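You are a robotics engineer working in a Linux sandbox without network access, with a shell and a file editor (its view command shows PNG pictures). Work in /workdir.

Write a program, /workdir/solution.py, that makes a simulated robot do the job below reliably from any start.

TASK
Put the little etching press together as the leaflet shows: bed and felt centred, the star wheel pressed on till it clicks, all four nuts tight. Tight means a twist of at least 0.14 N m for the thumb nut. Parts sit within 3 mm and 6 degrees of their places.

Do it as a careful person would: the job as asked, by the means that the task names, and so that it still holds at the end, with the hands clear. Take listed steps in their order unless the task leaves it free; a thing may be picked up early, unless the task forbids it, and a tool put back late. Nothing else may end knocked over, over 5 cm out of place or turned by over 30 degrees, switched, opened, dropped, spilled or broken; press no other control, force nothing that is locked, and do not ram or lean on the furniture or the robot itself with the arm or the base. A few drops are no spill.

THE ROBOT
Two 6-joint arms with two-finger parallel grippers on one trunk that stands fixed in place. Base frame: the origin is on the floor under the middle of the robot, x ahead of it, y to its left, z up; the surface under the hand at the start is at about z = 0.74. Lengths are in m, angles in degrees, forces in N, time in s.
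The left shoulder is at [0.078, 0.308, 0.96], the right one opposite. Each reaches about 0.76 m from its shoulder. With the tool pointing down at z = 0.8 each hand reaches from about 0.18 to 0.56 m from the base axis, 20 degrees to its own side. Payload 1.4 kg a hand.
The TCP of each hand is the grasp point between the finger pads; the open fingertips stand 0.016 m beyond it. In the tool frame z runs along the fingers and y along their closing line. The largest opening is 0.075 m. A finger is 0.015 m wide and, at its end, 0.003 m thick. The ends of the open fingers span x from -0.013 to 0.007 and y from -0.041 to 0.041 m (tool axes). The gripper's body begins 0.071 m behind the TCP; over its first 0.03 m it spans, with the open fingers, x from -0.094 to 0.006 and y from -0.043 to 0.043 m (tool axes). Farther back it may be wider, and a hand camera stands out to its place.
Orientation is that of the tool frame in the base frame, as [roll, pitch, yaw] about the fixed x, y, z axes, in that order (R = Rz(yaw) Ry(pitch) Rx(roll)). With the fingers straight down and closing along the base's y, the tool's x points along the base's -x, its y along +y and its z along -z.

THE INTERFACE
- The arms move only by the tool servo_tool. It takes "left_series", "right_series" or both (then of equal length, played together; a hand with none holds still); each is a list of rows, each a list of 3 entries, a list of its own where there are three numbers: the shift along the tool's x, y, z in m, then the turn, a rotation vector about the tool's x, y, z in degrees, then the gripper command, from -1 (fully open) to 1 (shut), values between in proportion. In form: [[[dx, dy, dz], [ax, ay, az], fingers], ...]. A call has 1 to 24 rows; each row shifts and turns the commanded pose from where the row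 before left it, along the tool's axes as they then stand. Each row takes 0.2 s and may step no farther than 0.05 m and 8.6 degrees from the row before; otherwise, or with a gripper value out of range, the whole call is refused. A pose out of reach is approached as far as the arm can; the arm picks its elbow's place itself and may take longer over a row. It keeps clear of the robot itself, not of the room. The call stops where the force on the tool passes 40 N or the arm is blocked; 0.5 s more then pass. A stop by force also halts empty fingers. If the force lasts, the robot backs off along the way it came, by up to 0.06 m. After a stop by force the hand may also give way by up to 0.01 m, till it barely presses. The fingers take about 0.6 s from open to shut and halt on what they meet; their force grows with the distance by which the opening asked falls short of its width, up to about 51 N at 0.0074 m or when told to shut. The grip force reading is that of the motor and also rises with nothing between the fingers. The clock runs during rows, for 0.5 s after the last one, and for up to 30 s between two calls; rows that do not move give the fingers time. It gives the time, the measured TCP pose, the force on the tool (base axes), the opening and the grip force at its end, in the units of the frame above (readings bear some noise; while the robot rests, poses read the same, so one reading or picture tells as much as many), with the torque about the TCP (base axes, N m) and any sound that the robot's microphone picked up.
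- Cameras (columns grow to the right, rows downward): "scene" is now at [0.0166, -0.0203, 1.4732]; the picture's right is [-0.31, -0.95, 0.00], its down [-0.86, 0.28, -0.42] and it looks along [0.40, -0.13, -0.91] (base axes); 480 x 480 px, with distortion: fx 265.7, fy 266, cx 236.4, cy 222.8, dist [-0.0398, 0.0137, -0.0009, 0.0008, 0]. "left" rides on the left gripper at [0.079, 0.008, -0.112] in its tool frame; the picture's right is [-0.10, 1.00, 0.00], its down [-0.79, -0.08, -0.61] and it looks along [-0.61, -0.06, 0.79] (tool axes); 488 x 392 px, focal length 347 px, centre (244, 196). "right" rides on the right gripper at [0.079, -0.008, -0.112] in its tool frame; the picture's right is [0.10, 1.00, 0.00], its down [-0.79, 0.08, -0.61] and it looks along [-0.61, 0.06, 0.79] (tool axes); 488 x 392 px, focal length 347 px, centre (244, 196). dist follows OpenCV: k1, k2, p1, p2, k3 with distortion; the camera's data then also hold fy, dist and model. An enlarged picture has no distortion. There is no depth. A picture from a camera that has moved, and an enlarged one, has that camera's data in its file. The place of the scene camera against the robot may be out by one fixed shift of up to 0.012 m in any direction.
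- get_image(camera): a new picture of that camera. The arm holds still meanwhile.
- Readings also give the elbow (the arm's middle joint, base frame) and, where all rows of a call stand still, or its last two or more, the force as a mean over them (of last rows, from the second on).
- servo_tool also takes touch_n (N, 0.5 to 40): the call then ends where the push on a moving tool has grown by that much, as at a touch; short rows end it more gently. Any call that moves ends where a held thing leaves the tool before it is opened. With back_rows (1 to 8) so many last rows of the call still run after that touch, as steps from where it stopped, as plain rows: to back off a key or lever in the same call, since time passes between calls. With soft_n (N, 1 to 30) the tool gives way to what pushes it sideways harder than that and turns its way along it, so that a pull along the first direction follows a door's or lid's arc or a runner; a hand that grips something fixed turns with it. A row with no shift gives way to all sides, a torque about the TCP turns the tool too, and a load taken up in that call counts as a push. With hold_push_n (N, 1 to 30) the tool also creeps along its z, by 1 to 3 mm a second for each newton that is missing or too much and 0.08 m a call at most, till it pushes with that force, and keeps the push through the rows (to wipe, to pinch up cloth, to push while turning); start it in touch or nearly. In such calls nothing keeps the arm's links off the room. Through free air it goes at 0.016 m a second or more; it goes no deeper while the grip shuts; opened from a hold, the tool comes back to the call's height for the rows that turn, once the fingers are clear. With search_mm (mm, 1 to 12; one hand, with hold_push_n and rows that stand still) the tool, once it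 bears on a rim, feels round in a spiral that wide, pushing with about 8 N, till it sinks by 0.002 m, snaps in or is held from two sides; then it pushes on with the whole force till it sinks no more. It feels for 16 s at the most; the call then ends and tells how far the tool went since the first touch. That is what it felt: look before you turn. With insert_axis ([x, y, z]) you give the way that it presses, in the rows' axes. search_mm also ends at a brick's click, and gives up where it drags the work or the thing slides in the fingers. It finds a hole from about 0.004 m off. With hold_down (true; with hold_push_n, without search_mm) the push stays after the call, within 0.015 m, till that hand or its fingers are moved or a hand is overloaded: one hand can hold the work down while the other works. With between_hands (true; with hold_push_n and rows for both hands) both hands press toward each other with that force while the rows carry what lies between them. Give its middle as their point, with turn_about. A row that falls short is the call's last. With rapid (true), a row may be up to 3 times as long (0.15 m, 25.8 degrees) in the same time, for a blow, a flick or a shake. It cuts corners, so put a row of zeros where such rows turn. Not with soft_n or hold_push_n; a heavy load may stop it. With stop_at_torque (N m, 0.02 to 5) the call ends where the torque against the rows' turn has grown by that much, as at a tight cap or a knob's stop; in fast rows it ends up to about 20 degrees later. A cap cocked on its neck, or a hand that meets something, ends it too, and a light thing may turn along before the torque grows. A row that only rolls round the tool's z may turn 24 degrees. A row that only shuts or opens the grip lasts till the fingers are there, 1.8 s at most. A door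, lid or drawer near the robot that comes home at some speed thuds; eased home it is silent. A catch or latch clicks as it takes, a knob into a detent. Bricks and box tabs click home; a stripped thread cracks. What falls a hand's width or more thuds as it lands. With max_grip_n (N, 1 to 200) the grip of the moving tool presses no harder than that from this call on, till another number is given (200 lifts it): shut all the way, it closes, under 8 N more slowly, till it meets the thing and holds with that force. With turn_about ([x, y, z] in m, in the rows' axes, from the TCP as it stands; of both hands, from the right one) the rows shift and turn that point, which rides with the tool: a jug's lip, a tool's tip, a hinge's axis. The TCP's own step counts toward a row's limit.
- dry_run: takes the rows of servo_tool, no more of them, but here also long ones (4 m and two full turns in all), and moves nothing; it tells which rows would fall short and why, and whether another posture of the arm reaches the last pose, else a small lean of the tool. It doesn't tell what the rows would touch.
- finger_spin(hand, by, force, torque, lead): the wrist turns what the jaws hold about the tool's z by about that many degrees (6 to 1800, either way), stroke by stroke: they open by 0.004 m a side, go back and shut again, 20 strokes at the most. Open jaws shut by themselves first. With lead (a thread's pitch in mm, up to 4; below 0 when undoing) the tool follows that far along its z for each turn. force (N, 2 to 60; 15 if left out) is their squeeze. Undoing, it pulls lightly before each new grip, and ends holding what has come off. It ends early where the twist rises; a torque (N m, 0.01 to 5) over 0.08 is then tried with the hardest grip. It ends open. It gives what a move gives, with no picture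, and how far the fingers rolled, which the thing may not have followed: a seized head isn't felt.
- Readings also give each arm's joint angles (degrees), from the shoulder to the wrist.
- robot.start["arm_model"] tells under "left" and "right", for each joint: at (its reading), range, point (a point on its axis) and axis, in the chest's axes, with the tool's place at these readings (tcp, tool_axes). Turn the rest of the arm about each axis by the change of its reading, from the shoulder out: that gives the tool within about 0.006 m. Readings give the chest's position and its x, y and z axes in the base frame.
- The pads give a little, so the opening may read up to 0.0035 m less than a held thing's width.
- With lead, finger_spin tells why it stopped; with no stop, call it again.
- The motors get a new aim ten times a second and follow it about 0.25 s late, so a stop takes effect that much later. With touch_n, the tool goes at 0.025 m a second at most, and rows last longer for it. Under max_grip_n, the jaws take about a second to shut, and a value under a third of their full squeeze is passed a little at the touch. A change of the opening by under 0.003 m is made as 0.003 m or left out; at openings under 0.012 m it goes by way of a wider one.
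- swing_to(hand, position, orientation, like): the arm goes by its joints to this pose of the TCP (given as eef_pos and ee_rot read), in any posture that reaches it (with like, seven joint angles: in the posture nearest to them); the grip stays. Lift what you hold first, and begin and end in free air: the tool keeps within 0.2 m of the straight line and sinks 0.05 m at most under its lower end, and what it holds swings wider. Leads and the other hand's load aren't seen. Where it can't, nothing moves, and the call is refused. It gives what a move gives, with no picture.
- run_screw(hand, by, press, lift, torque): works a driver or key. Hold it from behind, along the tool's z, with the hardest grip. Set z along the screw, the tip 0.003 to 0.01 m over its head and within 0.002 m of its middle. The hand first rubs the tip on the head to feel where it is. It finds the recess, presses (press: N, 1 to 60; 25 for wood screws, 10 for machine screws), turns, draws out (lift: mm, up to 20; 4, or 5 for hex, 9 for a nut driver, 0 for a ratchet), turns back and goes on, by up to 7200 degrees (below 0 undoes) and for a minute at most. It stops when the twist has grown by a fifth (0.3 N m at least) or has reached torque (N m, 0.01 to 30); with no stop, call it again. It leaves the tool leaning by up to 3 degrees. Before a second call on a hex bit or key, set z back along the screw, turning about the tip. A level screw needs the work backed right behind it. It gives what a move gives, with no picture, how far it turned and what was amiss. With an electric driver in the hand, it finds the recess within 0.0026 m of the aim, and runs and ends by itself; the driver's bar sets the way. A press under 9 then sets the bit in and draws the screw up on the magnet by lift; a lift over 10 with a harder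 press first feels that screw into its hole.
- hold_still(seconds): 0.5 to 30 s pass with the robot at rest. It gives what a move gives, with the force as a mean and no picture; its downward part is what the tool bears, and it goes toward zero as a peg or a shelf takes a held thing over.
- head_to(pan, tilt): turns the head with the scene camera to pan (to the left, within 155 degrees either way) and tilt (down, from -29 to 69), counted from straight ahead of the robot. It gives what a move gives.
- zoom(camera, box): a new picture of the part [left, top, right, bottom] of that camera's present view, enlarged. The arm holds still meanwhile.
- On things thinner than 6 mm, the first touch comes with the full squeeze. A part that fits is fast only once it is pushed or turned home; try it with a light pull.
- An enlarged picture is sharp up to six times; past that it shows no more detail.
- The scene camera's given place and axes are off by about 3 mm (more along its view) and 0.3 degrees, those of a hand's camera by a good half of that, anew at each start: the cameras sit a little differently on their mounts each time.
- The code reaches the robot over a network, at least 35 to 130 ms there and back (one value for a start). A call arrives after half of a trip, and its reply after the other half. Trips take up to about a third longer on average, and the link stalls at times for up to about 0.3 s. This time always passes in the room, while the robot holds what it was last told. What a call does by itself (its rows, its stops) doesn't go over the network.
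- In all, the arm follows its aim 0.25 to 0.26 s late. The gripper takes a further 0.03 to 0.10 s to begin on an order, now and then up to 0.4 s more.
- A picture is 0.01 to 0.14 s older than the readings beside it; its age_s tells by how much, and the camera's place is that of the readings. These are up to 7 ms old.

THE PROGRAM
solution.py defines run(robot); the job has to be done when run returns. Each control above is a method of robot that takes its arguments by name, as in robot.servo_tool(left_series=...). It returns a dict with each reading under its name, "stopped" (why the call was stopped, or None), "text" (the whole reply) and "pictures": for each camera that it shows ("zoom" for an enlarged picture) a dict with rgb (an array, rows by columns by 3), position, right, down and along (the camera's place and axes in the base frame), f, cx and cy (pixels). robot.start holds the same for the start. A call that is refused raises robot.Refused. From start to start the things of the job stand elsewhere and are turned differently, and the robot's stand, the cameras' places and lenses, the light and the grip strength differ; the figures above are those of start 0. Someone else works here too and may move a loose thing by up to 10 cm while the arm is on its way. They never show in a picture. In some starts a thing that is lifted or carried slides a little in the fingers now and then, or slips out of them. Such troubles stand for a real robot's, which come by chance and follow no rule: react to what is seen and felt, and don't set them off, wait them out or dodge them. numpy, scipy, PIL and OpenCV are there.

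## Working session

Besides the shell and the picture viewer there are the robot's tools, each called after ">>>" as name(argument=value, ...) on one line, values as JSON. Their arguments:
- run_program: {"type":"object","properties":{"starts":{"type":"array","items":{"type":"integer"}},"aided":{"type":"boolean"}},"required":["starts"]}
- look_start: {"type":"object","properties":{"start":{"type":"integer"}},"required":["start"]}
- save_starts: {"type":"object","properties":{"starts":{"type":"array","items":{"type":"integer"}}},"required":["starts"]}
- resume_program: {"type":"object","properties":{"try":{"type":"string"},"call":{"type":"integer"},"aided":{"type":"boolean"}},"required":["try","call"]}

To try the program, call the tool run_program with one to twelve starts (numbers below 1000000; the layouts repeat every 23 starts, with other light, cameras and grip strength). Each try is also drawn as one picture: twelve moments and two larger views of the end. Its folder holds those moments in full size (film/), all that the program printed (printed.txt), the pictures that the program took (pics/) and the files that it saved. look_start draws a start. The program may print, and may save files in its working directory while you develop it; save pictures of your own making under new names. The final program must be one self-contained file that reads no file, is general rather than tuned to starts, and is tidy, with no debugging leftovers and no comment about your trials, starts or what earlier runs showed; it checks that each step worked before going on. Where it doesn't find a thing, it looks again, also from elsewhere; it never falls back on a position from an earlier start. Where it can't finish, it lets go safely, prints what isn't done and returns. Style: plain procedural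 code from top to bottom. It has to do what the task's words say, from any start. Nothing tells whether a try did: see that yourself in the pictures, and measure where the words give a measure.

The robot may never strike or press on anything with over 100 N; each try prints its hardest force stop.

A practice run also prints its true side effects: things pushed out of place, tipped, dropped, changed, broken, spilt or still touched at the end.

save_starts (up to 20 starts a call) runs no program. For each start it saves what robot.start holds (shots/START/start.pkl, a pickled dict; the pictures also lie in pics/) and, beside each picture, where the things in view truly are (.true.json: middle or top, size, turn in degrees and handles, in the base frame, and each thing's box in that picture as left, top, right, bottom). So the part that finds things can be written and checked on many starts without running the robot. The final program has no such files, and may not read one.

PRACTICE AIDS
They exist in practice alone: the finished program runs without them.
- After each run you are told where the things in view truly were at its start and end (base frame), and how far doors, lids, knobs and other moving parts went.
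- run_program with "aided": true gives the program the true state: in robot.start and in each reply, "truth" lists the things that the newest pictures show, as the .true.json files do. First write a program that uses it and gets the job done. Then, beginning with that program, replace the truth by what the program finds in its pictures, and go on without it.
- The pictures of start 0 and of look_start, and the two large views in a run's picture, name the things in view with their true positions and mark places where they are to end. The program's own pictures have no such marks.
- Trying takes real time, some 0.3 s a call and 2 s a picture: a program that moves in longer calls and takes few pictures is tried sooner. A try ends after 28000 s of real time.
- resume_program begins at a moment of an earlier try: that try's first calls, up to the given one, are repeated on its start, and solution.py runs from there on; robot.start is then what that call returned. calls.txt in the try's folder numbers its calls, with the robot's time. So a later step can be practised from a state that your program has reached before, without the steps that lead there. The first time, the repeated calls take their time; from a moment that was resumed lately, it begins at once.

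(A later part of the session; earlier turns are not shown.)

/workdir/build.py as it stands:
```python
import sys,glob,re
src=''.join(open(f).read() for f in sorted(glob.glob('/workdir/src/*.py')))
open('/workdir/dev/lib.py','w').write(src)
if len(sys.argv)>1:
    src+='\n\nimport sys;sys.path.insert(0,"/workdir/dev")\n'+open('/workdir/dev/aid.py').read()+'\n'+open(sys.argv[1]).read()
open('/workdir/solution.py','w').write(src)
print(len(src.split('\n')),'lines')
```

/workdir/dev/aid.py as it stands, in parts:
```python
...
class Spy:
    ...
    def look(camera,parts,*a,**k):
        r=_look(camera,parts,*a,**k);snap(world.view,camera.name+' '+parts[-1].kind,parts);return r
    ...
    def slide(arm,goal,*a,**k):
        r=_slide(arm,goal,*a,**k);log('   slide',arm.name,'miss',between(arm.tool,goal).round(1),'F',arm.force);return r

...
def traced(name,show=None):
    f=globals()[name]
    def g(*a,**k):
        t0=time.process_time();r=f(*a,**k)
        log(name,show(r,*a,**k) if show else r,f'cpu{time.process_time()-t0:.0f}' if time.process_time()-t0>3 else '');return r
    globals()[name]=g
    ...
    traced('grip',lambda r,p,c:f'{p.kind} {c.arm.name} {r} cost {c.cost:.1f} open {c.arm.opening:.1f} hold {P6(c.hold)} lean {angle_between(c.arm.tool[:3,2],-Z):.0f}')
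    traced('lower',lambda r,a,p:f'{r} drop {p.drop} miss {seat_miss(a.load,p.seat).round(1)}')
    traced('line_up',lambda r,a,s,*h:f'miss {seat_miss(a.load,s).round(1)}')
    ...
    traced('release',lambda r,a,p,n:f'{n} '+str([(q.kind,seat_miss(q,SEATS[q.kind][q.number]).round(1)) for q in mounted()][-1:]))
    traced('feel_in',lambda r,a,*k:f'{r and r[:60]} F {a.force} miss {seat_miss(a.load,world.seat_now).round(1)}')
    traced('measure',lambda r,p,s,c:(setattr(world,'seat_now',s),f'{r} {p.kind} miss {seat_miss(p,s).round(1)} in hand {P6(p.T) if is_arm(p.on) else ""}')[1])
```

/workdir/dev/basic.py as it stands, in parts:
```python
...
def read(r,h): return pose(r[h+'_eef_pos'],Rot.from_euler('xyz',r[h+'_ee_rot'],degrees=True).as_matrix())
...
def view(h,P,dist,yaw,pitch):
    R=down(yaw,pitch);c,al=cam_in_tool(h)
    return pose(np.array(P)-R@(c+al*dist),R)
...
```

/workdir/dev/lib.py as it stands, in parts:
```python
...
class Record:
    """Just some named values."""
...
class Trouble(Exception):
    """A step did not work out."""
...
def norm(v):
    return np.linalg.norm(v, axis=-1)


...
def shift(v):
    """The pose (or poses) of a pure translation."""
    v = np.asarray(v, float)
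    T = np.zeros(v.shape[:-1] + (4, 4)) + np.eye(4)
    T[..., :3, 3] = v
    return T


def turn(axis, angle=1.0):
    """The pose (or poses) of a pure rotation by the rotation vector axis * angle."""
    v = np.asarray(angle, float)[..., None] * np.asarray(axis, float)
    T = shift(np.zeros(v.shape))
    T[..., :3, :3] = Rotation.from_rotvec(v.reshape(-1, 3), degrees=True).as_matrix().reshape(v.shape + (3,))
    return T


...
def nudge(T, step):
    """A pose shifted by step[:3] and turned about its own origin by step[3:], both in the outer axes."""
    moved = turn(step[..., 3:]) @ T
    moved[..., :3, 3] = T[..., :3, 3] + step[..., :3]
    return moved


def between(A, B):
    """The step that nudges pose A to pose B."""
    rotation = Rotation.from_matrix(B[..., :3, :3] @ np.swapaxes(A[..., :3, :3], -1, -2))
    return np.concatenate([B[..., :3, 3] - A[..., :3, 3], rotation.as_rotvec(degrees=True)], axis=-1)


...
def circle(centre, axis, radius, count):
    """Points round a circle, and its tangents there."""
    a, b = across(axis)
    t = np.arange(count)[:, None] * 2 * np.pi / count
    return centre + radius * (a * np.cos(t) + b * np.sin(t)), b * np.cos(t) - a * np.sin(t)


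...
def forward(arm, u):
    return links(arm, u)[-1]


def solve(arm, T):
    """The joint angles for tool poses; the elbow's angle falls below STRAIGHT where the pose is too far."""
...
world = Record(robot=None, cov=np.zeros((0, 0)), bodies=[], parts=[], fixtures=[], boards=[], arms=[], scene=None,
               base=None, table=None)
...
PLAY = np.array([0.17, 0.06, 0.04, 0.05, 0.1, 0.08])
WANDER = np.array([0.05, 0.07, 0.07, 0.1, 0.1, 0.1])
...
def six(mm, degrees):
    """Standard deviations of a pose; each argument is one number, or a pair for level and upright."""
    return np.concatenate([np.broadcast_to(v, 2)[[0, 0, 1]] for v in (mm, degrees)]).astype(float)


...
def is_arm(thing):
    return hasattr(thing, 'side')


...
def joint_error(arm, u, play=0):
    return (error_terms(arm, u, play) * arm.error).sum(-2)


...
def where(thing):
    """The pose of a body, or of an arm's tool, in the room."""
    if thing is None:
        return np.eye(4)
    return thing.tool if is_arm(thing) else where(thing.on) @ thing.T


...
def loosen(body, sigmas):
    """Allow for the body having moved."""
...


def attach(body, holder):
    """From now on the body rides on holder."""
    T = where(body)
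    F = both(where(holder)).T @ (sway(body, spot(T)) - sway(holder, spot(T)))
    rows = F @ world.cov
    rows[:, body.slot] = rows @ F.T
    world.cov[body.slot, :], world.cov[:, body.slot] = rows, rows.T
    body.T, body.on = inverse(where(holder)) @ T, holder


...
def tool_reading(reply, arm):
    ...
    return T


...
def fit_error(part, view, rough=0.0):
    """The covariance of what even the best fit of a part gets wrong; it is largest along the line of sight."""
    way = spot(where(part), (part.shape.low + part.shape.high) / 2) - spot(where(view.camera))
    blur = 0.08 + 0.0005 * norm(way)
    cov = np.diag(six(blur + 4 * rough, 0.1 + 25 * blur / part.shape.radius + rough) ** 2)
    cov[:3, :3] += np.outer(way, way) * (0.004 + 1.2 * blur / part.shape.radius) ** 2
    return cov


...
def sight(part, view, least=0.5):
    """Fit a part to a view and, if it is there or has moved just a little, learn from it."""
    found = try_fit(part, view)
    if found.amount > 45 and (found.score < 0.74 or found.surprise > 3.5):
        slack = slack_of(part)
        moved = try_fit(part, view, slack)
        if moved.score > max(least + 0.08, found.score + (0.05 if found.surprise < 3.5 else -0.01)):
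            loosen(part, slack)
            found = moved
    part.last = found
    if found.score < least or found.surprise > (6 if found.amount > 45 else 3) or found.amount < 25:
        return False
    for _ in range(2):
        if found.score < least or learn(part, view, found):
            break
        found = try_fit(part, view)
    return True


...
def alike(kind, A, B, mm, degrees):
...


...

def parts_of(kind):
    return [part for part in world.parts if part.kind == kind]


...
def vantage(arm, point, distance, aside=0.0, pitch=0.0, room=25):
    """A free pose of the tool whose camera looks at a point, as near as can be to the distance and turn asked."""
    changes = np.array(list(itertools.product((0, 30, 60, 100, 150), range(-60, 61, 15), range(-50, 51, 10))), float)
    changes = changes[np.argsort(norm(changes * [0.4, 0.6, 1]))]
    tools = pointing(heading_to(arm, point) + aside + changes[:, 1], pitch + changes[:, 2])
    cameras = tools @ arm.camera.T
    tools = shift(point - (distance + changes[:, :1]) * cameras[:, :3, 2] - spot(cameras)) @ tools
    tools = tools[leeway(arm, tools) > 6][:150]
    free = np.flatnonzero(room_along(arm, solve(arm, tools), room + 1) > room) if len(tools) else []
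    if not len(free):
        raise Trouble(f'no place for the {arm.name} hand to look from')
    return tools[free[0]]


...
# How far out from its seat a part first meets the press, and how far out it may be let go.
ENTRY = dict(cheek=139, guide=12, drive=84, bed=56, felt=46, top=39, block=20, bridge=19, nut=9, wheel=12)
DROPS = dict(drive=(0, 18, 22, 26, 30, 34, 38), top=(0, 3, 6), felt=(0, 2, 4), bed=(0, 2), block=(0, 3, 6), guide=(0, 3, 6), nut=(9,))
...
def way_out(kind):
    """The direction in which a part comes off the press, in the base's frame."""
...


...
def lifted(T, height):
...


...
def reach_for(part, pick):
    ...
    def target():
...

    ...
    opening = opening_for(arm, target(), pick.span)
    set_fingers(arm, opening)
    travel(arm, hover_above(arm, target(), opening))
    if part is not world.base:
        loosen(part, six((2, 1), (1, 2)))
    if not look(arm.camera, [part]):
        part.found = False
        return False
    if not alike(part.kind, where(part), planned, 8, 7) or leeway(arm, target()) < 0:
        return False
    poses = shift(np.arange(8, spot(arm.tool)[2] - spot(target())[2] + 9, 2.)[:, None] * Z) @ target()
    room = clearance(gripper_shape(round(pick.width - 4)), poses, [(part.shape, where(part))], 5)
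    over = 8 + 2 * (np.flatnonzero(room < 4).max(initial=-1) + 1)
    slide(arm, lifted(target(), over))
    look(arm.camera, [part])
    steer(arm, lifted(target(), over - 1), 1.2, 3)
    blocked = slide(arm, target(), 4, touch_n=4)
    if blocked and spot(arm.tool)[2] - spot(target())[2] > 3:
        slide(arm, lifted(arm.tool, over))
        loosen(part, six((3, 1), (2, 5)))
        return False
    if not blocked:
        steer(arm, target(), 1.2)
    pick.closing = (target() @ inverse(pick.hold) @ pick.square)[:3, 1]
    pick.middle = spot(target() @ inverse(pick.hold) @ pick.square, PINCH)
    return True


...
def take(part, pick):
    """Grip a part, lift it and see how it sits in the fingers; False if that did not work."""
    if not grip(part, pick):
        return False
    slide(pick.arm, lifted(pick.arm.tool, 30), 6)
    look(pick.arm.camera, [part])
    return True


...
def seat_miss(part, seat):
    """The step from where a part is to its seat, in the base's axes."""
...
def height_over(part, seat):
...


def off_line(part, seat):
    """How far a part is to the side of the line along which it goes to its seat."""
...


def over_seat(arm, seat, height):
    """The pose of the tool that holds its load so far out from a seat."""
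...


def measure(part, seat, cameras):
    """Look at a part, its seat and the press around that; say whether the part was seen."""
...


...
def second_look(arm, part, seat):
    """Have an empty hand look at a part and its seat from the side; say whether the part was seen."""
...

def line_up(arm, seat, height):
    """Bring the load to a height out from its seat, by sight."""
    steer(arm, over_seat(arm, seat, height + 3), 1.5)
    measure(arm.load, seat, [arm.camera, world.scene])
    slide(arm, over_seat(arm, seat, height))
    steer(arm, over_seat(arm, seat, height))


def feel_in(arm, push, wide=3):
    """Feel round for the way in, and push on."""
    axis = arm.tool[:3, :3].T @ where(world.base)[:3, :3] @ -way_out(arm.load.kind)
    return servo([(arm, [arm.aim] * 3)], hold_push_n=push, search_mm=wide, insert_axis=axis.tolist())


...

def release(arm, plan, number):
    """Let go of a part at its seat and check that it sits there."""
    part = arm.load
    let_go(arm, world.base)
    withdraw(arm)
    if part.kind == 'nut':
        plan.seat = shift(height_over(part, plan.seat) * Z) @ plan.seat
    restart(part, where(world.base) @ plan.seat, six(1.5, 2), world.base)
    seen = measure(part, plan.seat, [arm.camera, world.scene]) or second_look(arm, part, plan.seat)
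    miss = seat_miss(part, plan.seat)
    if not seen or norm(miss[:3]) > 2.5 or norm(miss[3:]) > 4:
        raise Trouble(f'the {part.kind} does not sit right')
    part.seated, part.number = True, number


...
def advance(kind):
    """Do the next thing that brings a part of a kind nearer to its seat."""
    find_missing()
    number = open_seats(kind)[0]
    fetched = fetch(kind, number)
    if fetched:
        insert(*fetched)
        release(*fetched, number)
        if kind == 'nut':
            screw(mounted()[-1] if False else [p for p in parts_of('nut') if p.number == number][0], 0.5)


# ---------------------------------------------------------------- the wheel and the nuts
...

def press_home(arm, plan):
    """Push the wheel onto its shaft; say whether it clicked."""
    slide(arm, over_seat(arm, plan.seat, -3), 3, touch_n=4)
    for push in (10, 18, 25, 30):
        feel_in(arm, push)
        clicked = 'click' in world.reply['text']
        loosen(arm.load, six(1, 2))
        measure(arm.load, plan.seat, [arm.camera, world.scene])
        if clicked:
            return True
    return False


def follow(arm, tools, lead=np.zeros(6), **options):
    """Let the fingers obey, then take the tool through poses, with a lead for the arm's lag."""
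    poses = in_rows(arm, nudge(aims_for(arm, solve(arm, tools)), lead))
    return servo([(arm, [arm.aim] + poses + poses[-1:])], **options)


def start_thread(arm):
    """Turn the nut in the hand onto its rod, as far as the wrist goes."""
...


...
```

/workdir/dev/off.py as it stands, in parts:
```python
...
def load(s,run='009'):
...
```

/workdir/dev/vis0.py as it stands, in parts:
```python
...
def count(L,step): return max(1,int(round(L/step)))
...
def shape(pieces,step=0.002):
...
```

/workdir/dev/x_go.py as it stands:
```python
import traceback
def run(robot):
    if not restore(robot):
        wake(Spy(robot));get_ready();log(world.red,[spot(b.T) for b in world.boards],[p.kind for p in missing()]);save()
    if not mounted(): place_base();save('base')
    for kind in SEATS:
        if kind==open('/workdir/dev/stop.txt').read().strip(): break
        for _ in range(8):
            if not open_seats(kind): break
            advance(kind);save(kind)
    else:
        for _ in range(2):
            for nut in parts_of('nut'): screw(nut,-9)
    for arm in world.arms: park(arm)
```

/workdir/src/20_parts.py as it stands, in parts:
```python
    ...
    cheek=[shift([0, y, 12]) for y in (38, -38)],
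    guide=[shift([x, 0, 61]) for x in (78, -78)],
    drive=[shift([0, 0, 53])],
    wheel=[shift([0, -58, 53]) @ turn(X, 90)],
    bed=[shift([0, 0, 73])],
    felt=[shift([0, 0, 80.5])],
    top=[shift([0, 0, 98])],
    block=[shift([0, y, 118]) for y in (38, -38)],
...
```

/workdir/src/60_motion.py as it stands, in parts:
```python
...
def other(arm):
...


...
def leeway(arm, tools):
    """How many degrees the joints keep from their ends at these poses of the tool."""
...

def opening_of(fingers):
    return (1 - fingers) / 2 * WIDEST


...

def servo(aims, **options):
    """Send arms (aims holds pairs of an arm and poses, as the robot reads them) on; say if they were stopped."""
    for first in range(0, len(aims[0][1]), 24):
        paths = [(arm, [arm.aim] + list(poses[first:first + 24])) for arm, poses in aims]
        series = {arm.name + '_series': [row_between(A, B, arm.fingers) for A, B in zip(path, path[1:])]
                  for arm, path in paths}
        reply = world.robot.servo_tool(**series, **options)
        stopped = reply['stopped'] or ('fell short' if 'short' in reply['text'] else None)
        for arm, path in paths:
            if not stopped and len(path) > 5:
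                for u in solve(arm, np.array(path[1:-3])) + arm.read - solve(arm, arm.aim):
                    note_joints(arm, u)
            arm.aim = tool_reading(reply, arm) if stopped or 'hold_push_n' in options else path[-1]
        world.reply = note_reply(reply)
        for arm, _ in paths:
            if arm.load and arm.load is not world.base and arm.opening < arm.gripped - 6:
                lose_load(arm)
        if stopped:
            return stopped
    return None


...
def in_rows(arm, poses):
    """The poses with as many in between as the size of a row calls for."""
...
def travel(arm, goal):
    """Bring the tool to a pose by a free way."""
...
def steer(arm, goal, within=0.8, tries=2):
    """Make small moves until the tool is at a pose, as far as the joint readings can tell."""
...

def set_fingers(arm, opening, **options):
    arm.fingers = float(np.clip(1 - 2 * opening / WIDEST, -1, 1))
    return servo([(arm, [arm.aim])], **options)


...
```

View /tmp/m.png

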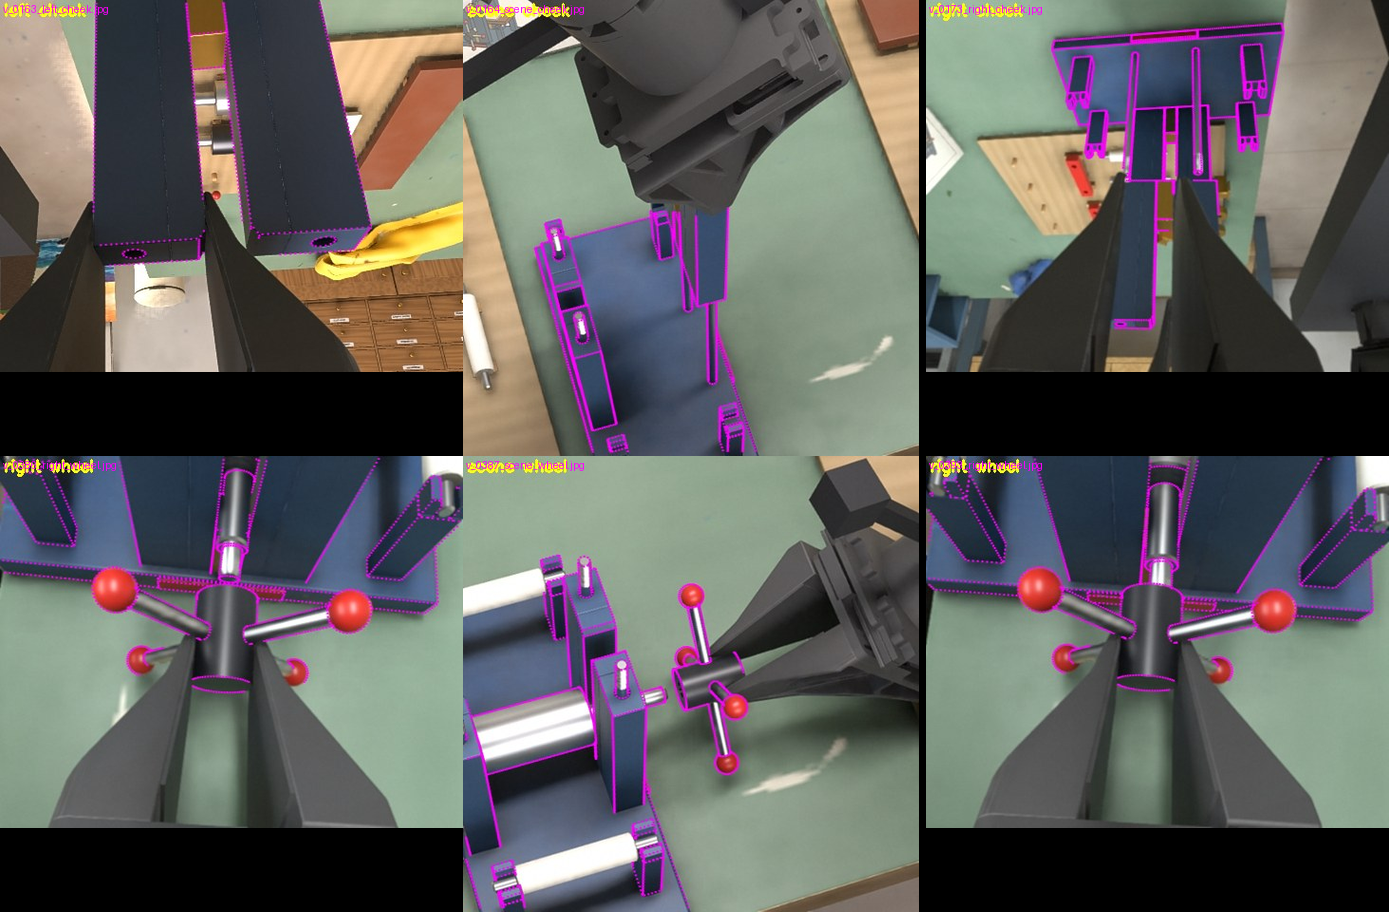

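```bash
cd /workdir && cat > ed.py <<'E'
import glob
def path(f): return glob.glob(f'/workdir/src/{f}*')[0] if f[0].isdigit() else f
def sub(f,a,b,n=1):
    f=path(f);s=open(f).read();assert s.count(a)>=1,(f,a);open(f,'w').write(s.replace(a,b) if n==0 else s.replace(a,b,n))
def cut(f,a,b,new):
    f=path(f);s=open(f).read();i=s.index(a);j=s.index(b,i) if b else len(s);open(f,'w').write(s[:i]+new+s[j:])
E
python3 - <<'E'
from ed import *
for a,b in (('x, 0, 61','x, 0, 62'),('0, 0, 53','0, 0, 54'),('-58, 53','-58, 54'),('0, 0, 73','0, 0, 74'),('0, 0, 80.5','0, 0, 81.5'),('0, 0, 98','0, 0, 99'),('y, 118','y, 119'),('y, 137','y, 138'),('y, 149','y, 150')): sub('20',a,b)
sub('70','cheek=139, guide=12, drive=84, bed=56, felt=46, top=39, block=20, bridge=19, nut=9','cheek=139, guide=13, drive=85, bed=55, felt=45, top=40, block=19, bridge=18, nut=8')
sub('50',"(0.004 + 1.2 * blur / part.shape.radius) ** 2","((0.006 if view.camera.on else 0.025) + 1.2 * blur / part.shape.radius) ** 2")
sub('50','''    if found.amount > 45 and (found.score < 0.74 or found.surprise > 3.5):''','''    in_other_hand = is_arm(part.on) and part.on is not view.camera.on
    if found.amount > 45 and not in_other_hand and (found.score < 0.74 or found.surprise > 3.5):''')
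sub('40','''def attach(body''','''def unsettle(arm):
    """Allow for the joints having given way, unread, to a new load."""
    rest = slice(arm.slot.stop - 6, arm.slot.stop)
    world.cov[rest, rest] += np.diag(WANDER ** 2)


def attach(body''')
sub('65',"    cameras = tools @ arm.camera.T\n","    cameras = tools @ arm.camera.T @ turn(X, ABOVE_FINGERS)\n")
sub('65',"def parts_of(kind):","# A hand's camera sees best this far above its axis, clear of the fingers.\nABOVE_FINGERS = 13\n\n\ndef parts_of(kind):")
sub('60','''            arm.aim = tool_reading(reply, arm) if stopped or 'hold_push_n' in options else path[-1]
''','''            if stopped and "row's line" in stopped:
                arm.aim = nearest_on(path, tool_reading(reply, arm))
            else:
                arm.aim = tool_reading(reply, arm) if stopped or 'hold_push_n' in options else path[-1]
''')
sub('60','''def servo(aims''','''def nearest_on(path, T):
    """The pose along a path that is nearest to T."""
    shares = np.linspace(0, 1, 21)[:, None]
    poses = np.concatenate([nudge(A, between(A, B) * shares) for A, B in zip(path, path[1:])])
    return poses[norm(between(poses, T)).argmin()]


def servo(aims''')
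sub('60','''def set_fingers(''','''def plan_run_up(arm, goal, out):
    """How to come to a pose from a direction so that each joint takes up its friction and play the same way each time."""
    back = solve(arm, shift(10 * out) @ goal) - solve(arm, goal)
    sides = np.where(back < 0, -1, 1)
    return Record(back=sides * np.maximum(np.abs(back), 3 * STICTION + 2 * PLAY), lead=-sides * STICTION, count=0)


def arrive(arm, goal, run_up):
    """Back off and come to a pose, learning how far the joints trail their aims; return by how many mm it is missed."""
    joints = solve(arm, goal) + run_up.back * np.array([1, 1, 0.7, 0.45, 0.25, 0.1, 0, 0])[:, None]
    readings = joints - joint_error(arm, joints, -np.sign(run_up.back))
    servo([(arm, in_rows(arm, forward(arm, readings + run_up.lead)))])
    run_up.count += 1
    run_up.lead += (solve(arm, arm.aim) - arm.read - run_up.lead) / min(run_up.count, 2)
    return norm(between(arm.tool, goal)[:2])


def set_fingers(''')
sub('60','''def opening_of(''','''STICTION = np.array([0.17, 0.3, 0.25, 0.5, 0.5, 0.3])


def opening_of(''')
cut('75',"    if not alike(part.kind, where(part), planned, 8, 7)","    poses = shift(np.arange(8","""    if not alike(part.kind, where(part), planned, 14, 12) or leeway(arm, target()) < 0:
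        return False
""")
cut('75',"    slide(arm, lifted(target(), over))\n","    if blocked and","""    run_up = plan_run_up(arm, target(), Z)
    slide(arm, lifted(target(), over + 14))
    arrive(arm, lifted(target(), over + 4), run_up)
    look(arm.camera, [part])
    for _ in range(3):
        if arrive(arm, lifted(target(), over - 2), run_up) < 1:
            break
    blocked = slide(arm, target(), 3, touch_n=4)
""")
sub('75',"""    if not blocked:
        steer(arm, target(), 1.2)
""","""    if not blocked:
        steer(arm, target(), 1.8, 1)
""")
sub('75',"    slide(pick.arm, lifted(pick.arm.tool, 30), 6)\n","    slide(pick.arm, lifted(pick.arm.tool, 30), 6)\n    unsettle(pick.arm)\n")
cut('85','def line_up','def feel_in','''def line_up(arm, seat, run_up, aside):
    """Bring the load, by sight, to just outside the press on its line to a seat, or so far aside of that."""
    part, height = arm.load, ENTRY[arm.load.kind] + 3.5
    if not run_up.count:
        arrive(arm, over_seat(arm, seat, height + 6), run_up)
        measure(part, seat, [arm.camera, world.scene])
    for attempt in range(5):
        arrive(arm, over_seat(arm, aside @ seat, height), run_up)
        if not attempt:
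            measure(part, seat, [arm.camera, world.scene])
        if off_line(part, aside @ seat) < 0.6 + 0.15 * attempt and abs(height_over(part, seat) - height) < 2.5:
            return


''')
cut('85','def feel_in','def release','''def push_in(arm, push, **options):
    """Push the load toward its seat with a force."""
    axis = arm.tool[:3, :3].T @ where(world.base)[:3, :3] @ -way_out(arm.load.kind)
    return servo([(arm, [arm.aim] * 10)], hold_push_n=push, insert_axis=axis.tolist(), **options)


def after_contact(arm, seat):
    """See how far out from its seat the load is, now that it may have been pushed about."""
    unsettle(arm)
    loosen(arm.load, six(0.3, 0.5))
    measure(arm.load, seat, [arm.camera, world.scene])
    return height_over(arm.load, seat)


def lower(arm, plan, aside, searching):
    """Move the load on until it is near enough to its seat to be let go; False if it gets stuck."""
    entry, last = ENTRY[arm.load.kind], plan.drop or -2.5
    inside = max(entry - 13, last)
    stopped = slide(arm, over_seat(arm, aside @ plan.seat, inside), 1.6, touch_n=4)
    if not stopped and inside > last:
        stopped = slide(arm, over_seat(arm, plan.seat, last), 5, touch_n=12)
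    reached = np.inf
    while (height := after_contact(arm, plan.seat)) > plan.drop + (2 if stopped else 3.5):
        if height > reached - 2:
            return False
        reached = height
        if stopped and height > entry - 5:
            if not searching:
                return False
            push_in(arm, 8, search_mm=7)
        stopped = slide(arm, over_seat(arm, plan.seat, last), 3, touch_n=12)
    return True


def insert(arm, plan):
    """Bring the load into its seat."""
    part, entry, out = arm.load, ENTRY[arm.load.kind], way_out(arm.load.kind)
    travel(arm, over_seat(arm, plan.seat, entry + 18))
    measure(part, plan.seat, [arm.camera])
    run_up = plan_run_up(arm, arm.tool, where(world.base)[:3, :3] @ out)
    asides = np.r_[np.zeros((3, 3)), circle(0 * Z, out, 1.3, 5)[0][[0, 2, 4, 1, 3]], np.zeros((2, 3))]
    for attempt, aside in enumerate(shift(asides)):
        if attempt:
            slide(arm, over_seat(arm, plan.seat, entry + 10), 5)
            unsettle(arm)
            run_up.count = 0
        if attempt in (2, 8):
            second_look(other(arm), part, plan.seat)
        line_up(arm, plan.seat, run_up, aside)
        if lower(arm, plan, aside, attempt > 7):
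            return
    raise Trouble(f'the {part.kind} does not go in')


''')
sub('85','''        insert(*fetched)
''','''        insert(*fetched)
        if kind == 'wheel':
            press_home(*fetched)
        if kind == 'nut':
            start_thread(fetched[0])
''')
cut('87','def press_home','def follow','''def press_home(arm, plan):
    """Push the wheel along its shaft until it clicks."""
    for push in (12, 18, 24, 30):
        push_in(arm, push)
        clicked = 'click' in world.reply['text']
        after_contact(arm, plan.seat)
        if clicked:
            return
    raise Trouble('the wheel does not click')


''')
A='dev/aid.py'
sub(A,"traced('lower',lambda r,a,p:","traced('lower',lambda r,a,p,*k:")
sub(A,"traced('feel_in',lambda r,a,*k:","traced('push_in',lambda r,a,*k,**kk:")
sub(A,"F {a.force} miss {seat_miss(a.load,world.seat_now)","{k} F {a.force} T {a.torque} miss {seat_miss(a.load,world.seat_now)")
s=open(A).read()
s+='''    traced('arrive',lambda r,a,g,u:f'{between(a.tool,g).round(1)} lead {u.lead}')
    _nr=note_reply;world.wrench=[]
    def note_reply(reply):
        r=_nr(reply)
        world.wrench.append((world.calls,bool(reply['stopped']),[(solve(a,a.aim),a.read.copy(),a.force,a.torque) for a in world.arms]))
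        return r
'''
open(A,'w').write(s)
E
grep -n "rods\|posts" src/20_parts.py | head -3; python3 build.py dev/x_go.py
```

```text
59:    head.update(lines=head['lines'][:24], rods=[(-3 * Z, 7 * Z, 11.85)])
2584 lines
```

>>> run_program(starts=[0])

```text
start 0: the program crashed; ended at 743 s after 423 calls; force stops 0; side effects: ep wheel is still touched; picture: runs/030_start0/film.png
truly, at the start (base frame, m): press base middle [0.382, -0.159, 0.817], turned -4.0 degrees; side cheek middle [0.555, 0.17, 0.805], turned -90.0 degrees; pressure block middle [0.381, 0.218, 0.763], turned 144.0 degrees; bridge bar middle [0.475, 0.17, 0.762], turned -90.0 degrees; guide roller middle [0.4, 0.08, 0.756], turned -90.0 degrees; side cheek middle [0.555, 0.06, 0.805], turned -90.0 degrees; pressure block middle [0.295, 0.095, 0.763], turned -94.0 degrees; bridge bar middle [0.475, 0.06, 0.762], turned -90.0 degrees; guide roller middle [0.4, 0.028, 0.756], turned -90.0 degrees; long drive roller middle [0.38, -0.327, 0.764], turned -93.0 degrees; black top roller middle [0.389, -0.389, 0.764], turned -93.0 degrees; press bed middle [0.56, -0.415, 0.762], turned -93.0 degrees; press felt middle [0.476, -0.441, 0.759], turned -93.0 degrees; star wheel middle [0.321, -0.507, 0.765], turned 99.0 degrees; thumb nut middle [0.297, 0.223, 0.756], turned 25.0 degrees; thumb nut middle [0.295, 0.171, 0.756], turned -135.0 degrees
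truly, at the end (base frame, m): press base middle [0.349, -0.072, 0.817], turned -1.0 degrees; side cheek middle [0.349, -0.033, 0.812], turned 179.0 degrees; pressure block middle [0.381, 0.218, 0.763], turned 144.0 degrees; bridge bar middle [0.475, 0.17, 0.762], turned -90.0 degrees; guide roller middle [0.271, -0.071, 0.806], turned 179.0 degrees; side cheek middle [0.348, -0.11, 0.812], turned 180.0 degrees; pressure block middle [0.295, 0.095, 0.763], turned -94.0 degrees; bridge bar middle [0.475, 0.06, 0.762], turned -90.0 degrees; guide roller middle [0.426, -0.074, 0.806], turned -1.0 degrees; long drive roller middle [0.349, -0.082, 0.798], turned -1.0 degrees; black top roller middle [0.389, -0.389, 0.764], turned -93.0 degrees; press bed middle [0.56, -0.415, 0.762], turned -93.0 degrees; star wheel middle [0.348, -0.144, 0.798], turned -1.0 degrees; thumb nut middle [0.297, 0.223, 0.756], turned 25.0 degrees; thumb nut middle [0.295, 0.171, 0.756], turned -135.0 degrees; thumb nut middle [0.477, 0.244, 0.749], turned -14.0 degrees
   0.3] 
[419 t738]    see right base True 0.72 n439 s1.8 [-0.1  0.8 -0.  -0.1 -0.1  0.1] 
[419 t738]    see right cheek False 0.00 n0  
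[419 t738]    see right cheek True 0.83 n197 s2.5 [ 0.1  1.2 -1.3 -0.   0.1 -0. ] 
[419 t738]    see right drive True 0.76 n69 s1.2 [ 0.1  0.7 -0.6 -0.   0.4  0. ] 
[419 t738]    see right wheel True 0.63 n334 s0.5 [-0.1 -0.1  0.4 -0.  -0.   0.2] 
[420 t738]    see scene base True 0.76 n507 s2.1 [-1.1  0.   2.2 -0.2 -0.   0. ] 
[420 t738]    see scene cheek True 0.84 n223 s0.9 [-1.5  0.2  3.6 -0.   0.  -0. ] 
[420 t738]    see scene cheek True 0.82 n386 s1.0 [-0.2  0.  -0.1 -0.   0.1  0. ] 
[420 t738]    see scene drive True 0.84 n104 s0.7 [ 1.  -0.1 -1.5  0.1 -0.3 -0.1] 
[420 t738]    see scene wheel True 0.76 n223 s1.8 [ 0.5 -0.7 -0.9  0.2  0.4 -0.1] 
[420 t738] measure True wheel miss [-0.3 -1.7  0.3 -0.2  0.   0.2] in hand [  13.    1.   23.  -54. -131.   19.] 
[421 t742] push_in None (30,) F [ -2.28 -29.56  11.26] T [0.   0.05 0.38] miss [-0.8 -6.4  0.2 -0.1  0.   0.3] 
[422 t742]    see right base True 0.74 n418 s1.2 [-0.3  5.1 -0.5 -0.1 -0.1  0. ] 
[422 t742]    see right cheek False 0.00 n0  
[422 t742]    see right cheek True 0.83 n198 s1.9 [ 0.2  0.9 -0.9 -0.   0.1 -0.1] 
[422 t742]    see right drive True 0.80 n70 s3.0 [ 0.6 -5.   2.1 -7.6 -2.8 -1.5] 
[422 t742]    see right wheel True 0.63 n328 s0.5 [-0.  -0.1  0.4  0.  -0.1  0.1] 
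[423 t742]    see scene base True 0.75 n501 s2.8 [-0.8 -1.1  2.  -0.2  0.  -0.1] 
[423 t742]    see scene cheek True 0.83 n178 s1.3 [-0.4 -0.2  1.7  0.1  0.   0.1] 
[423 t742]    see scene cheek True 0.82 n347 s1.6 [ 1.9 -0.9 -2.9 -0.  -0.1 -0. ] 
[423 t742]    see scene drive True 0.79 n117 s4.2 [ 3.2 -0.3 -5.6  2.4  6.9 -2.6] 
[423 t742]    see scene wheel True 0.74 n227 s2.4 [ 0.1 -0.9 -0.3  0.1  0.4 -0.1] 
[423 t742] measure True wheel miss [-0.4 -1.8  0.1 -0.2  0.   0.2] in hand [  13.    1.   23.  -54. -131.   19.] 
Traceback (most recent call last):
  File "solution.py", line 2579, in run
    advance(kind);save(kind)
    ~~~~~~~^^^^^^
  File "solution.py", line 2387, in advance
    press_home(*fetched)
    ~~~~~~~~~~^^^^^^^^^^
  File "solution.py", line 2408, in press_home
    raise Trouble('the wheel does not click')
<run_path>.Trouble: the wheel does not click
```

```bash
cd /workdir; ls; ls src dev; wc -l src/*; ls runs | tail -5
```

```text
build.py
dev
ed.py
mont.py
pics
runs
shots
solution.py
src
start0
dev:
__pycache__
aid.py
basic.py
cal1.py
cal2.py
cal3.py
cal4.py
cal5.py
ck.py
col.py
col2.py
det.py
det2.py
geo1.py
geo2.py
insp.py
kin0.py
lib.py
off.py
pfit.py
plan.py
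plan2.py
resume.txt
stop.txt
t.py
vis0.py
x_base.py
x_cal.py
x_capture.py
x_dry.py
x_fine.py
x_go.py
x_inspect.py
x_nut.py
x_s1.py
x_s2.py

src:
10_geometry.py
20_parts.py
30_arm.py
40_filter.py
50_vision.py
55_find.py
60_motion.py
65_survey.py
70_grasp.py
72_stance.py
75_skills.py
80_base.py
85_seat.py
87_fasten.py
   214 src/10_geometry.py
   112 src/20_parts.py
    63 src/30_arm.py
   184 src/40_filter.py
   236 src/50_vision.py
   321 src/55_find.py
   263 src/60_motion.py
   141 src/65_survey.py
   215 src/70_grasp.py
   163 src/72_stance.py
   151 src/75_skills.py
   157 src/80_base.py
   172 src/85_seat.py
    75 src/87_fasten.py
  2467 total
026_start0
027_start0
028_start0
029_start0
030_start0
```

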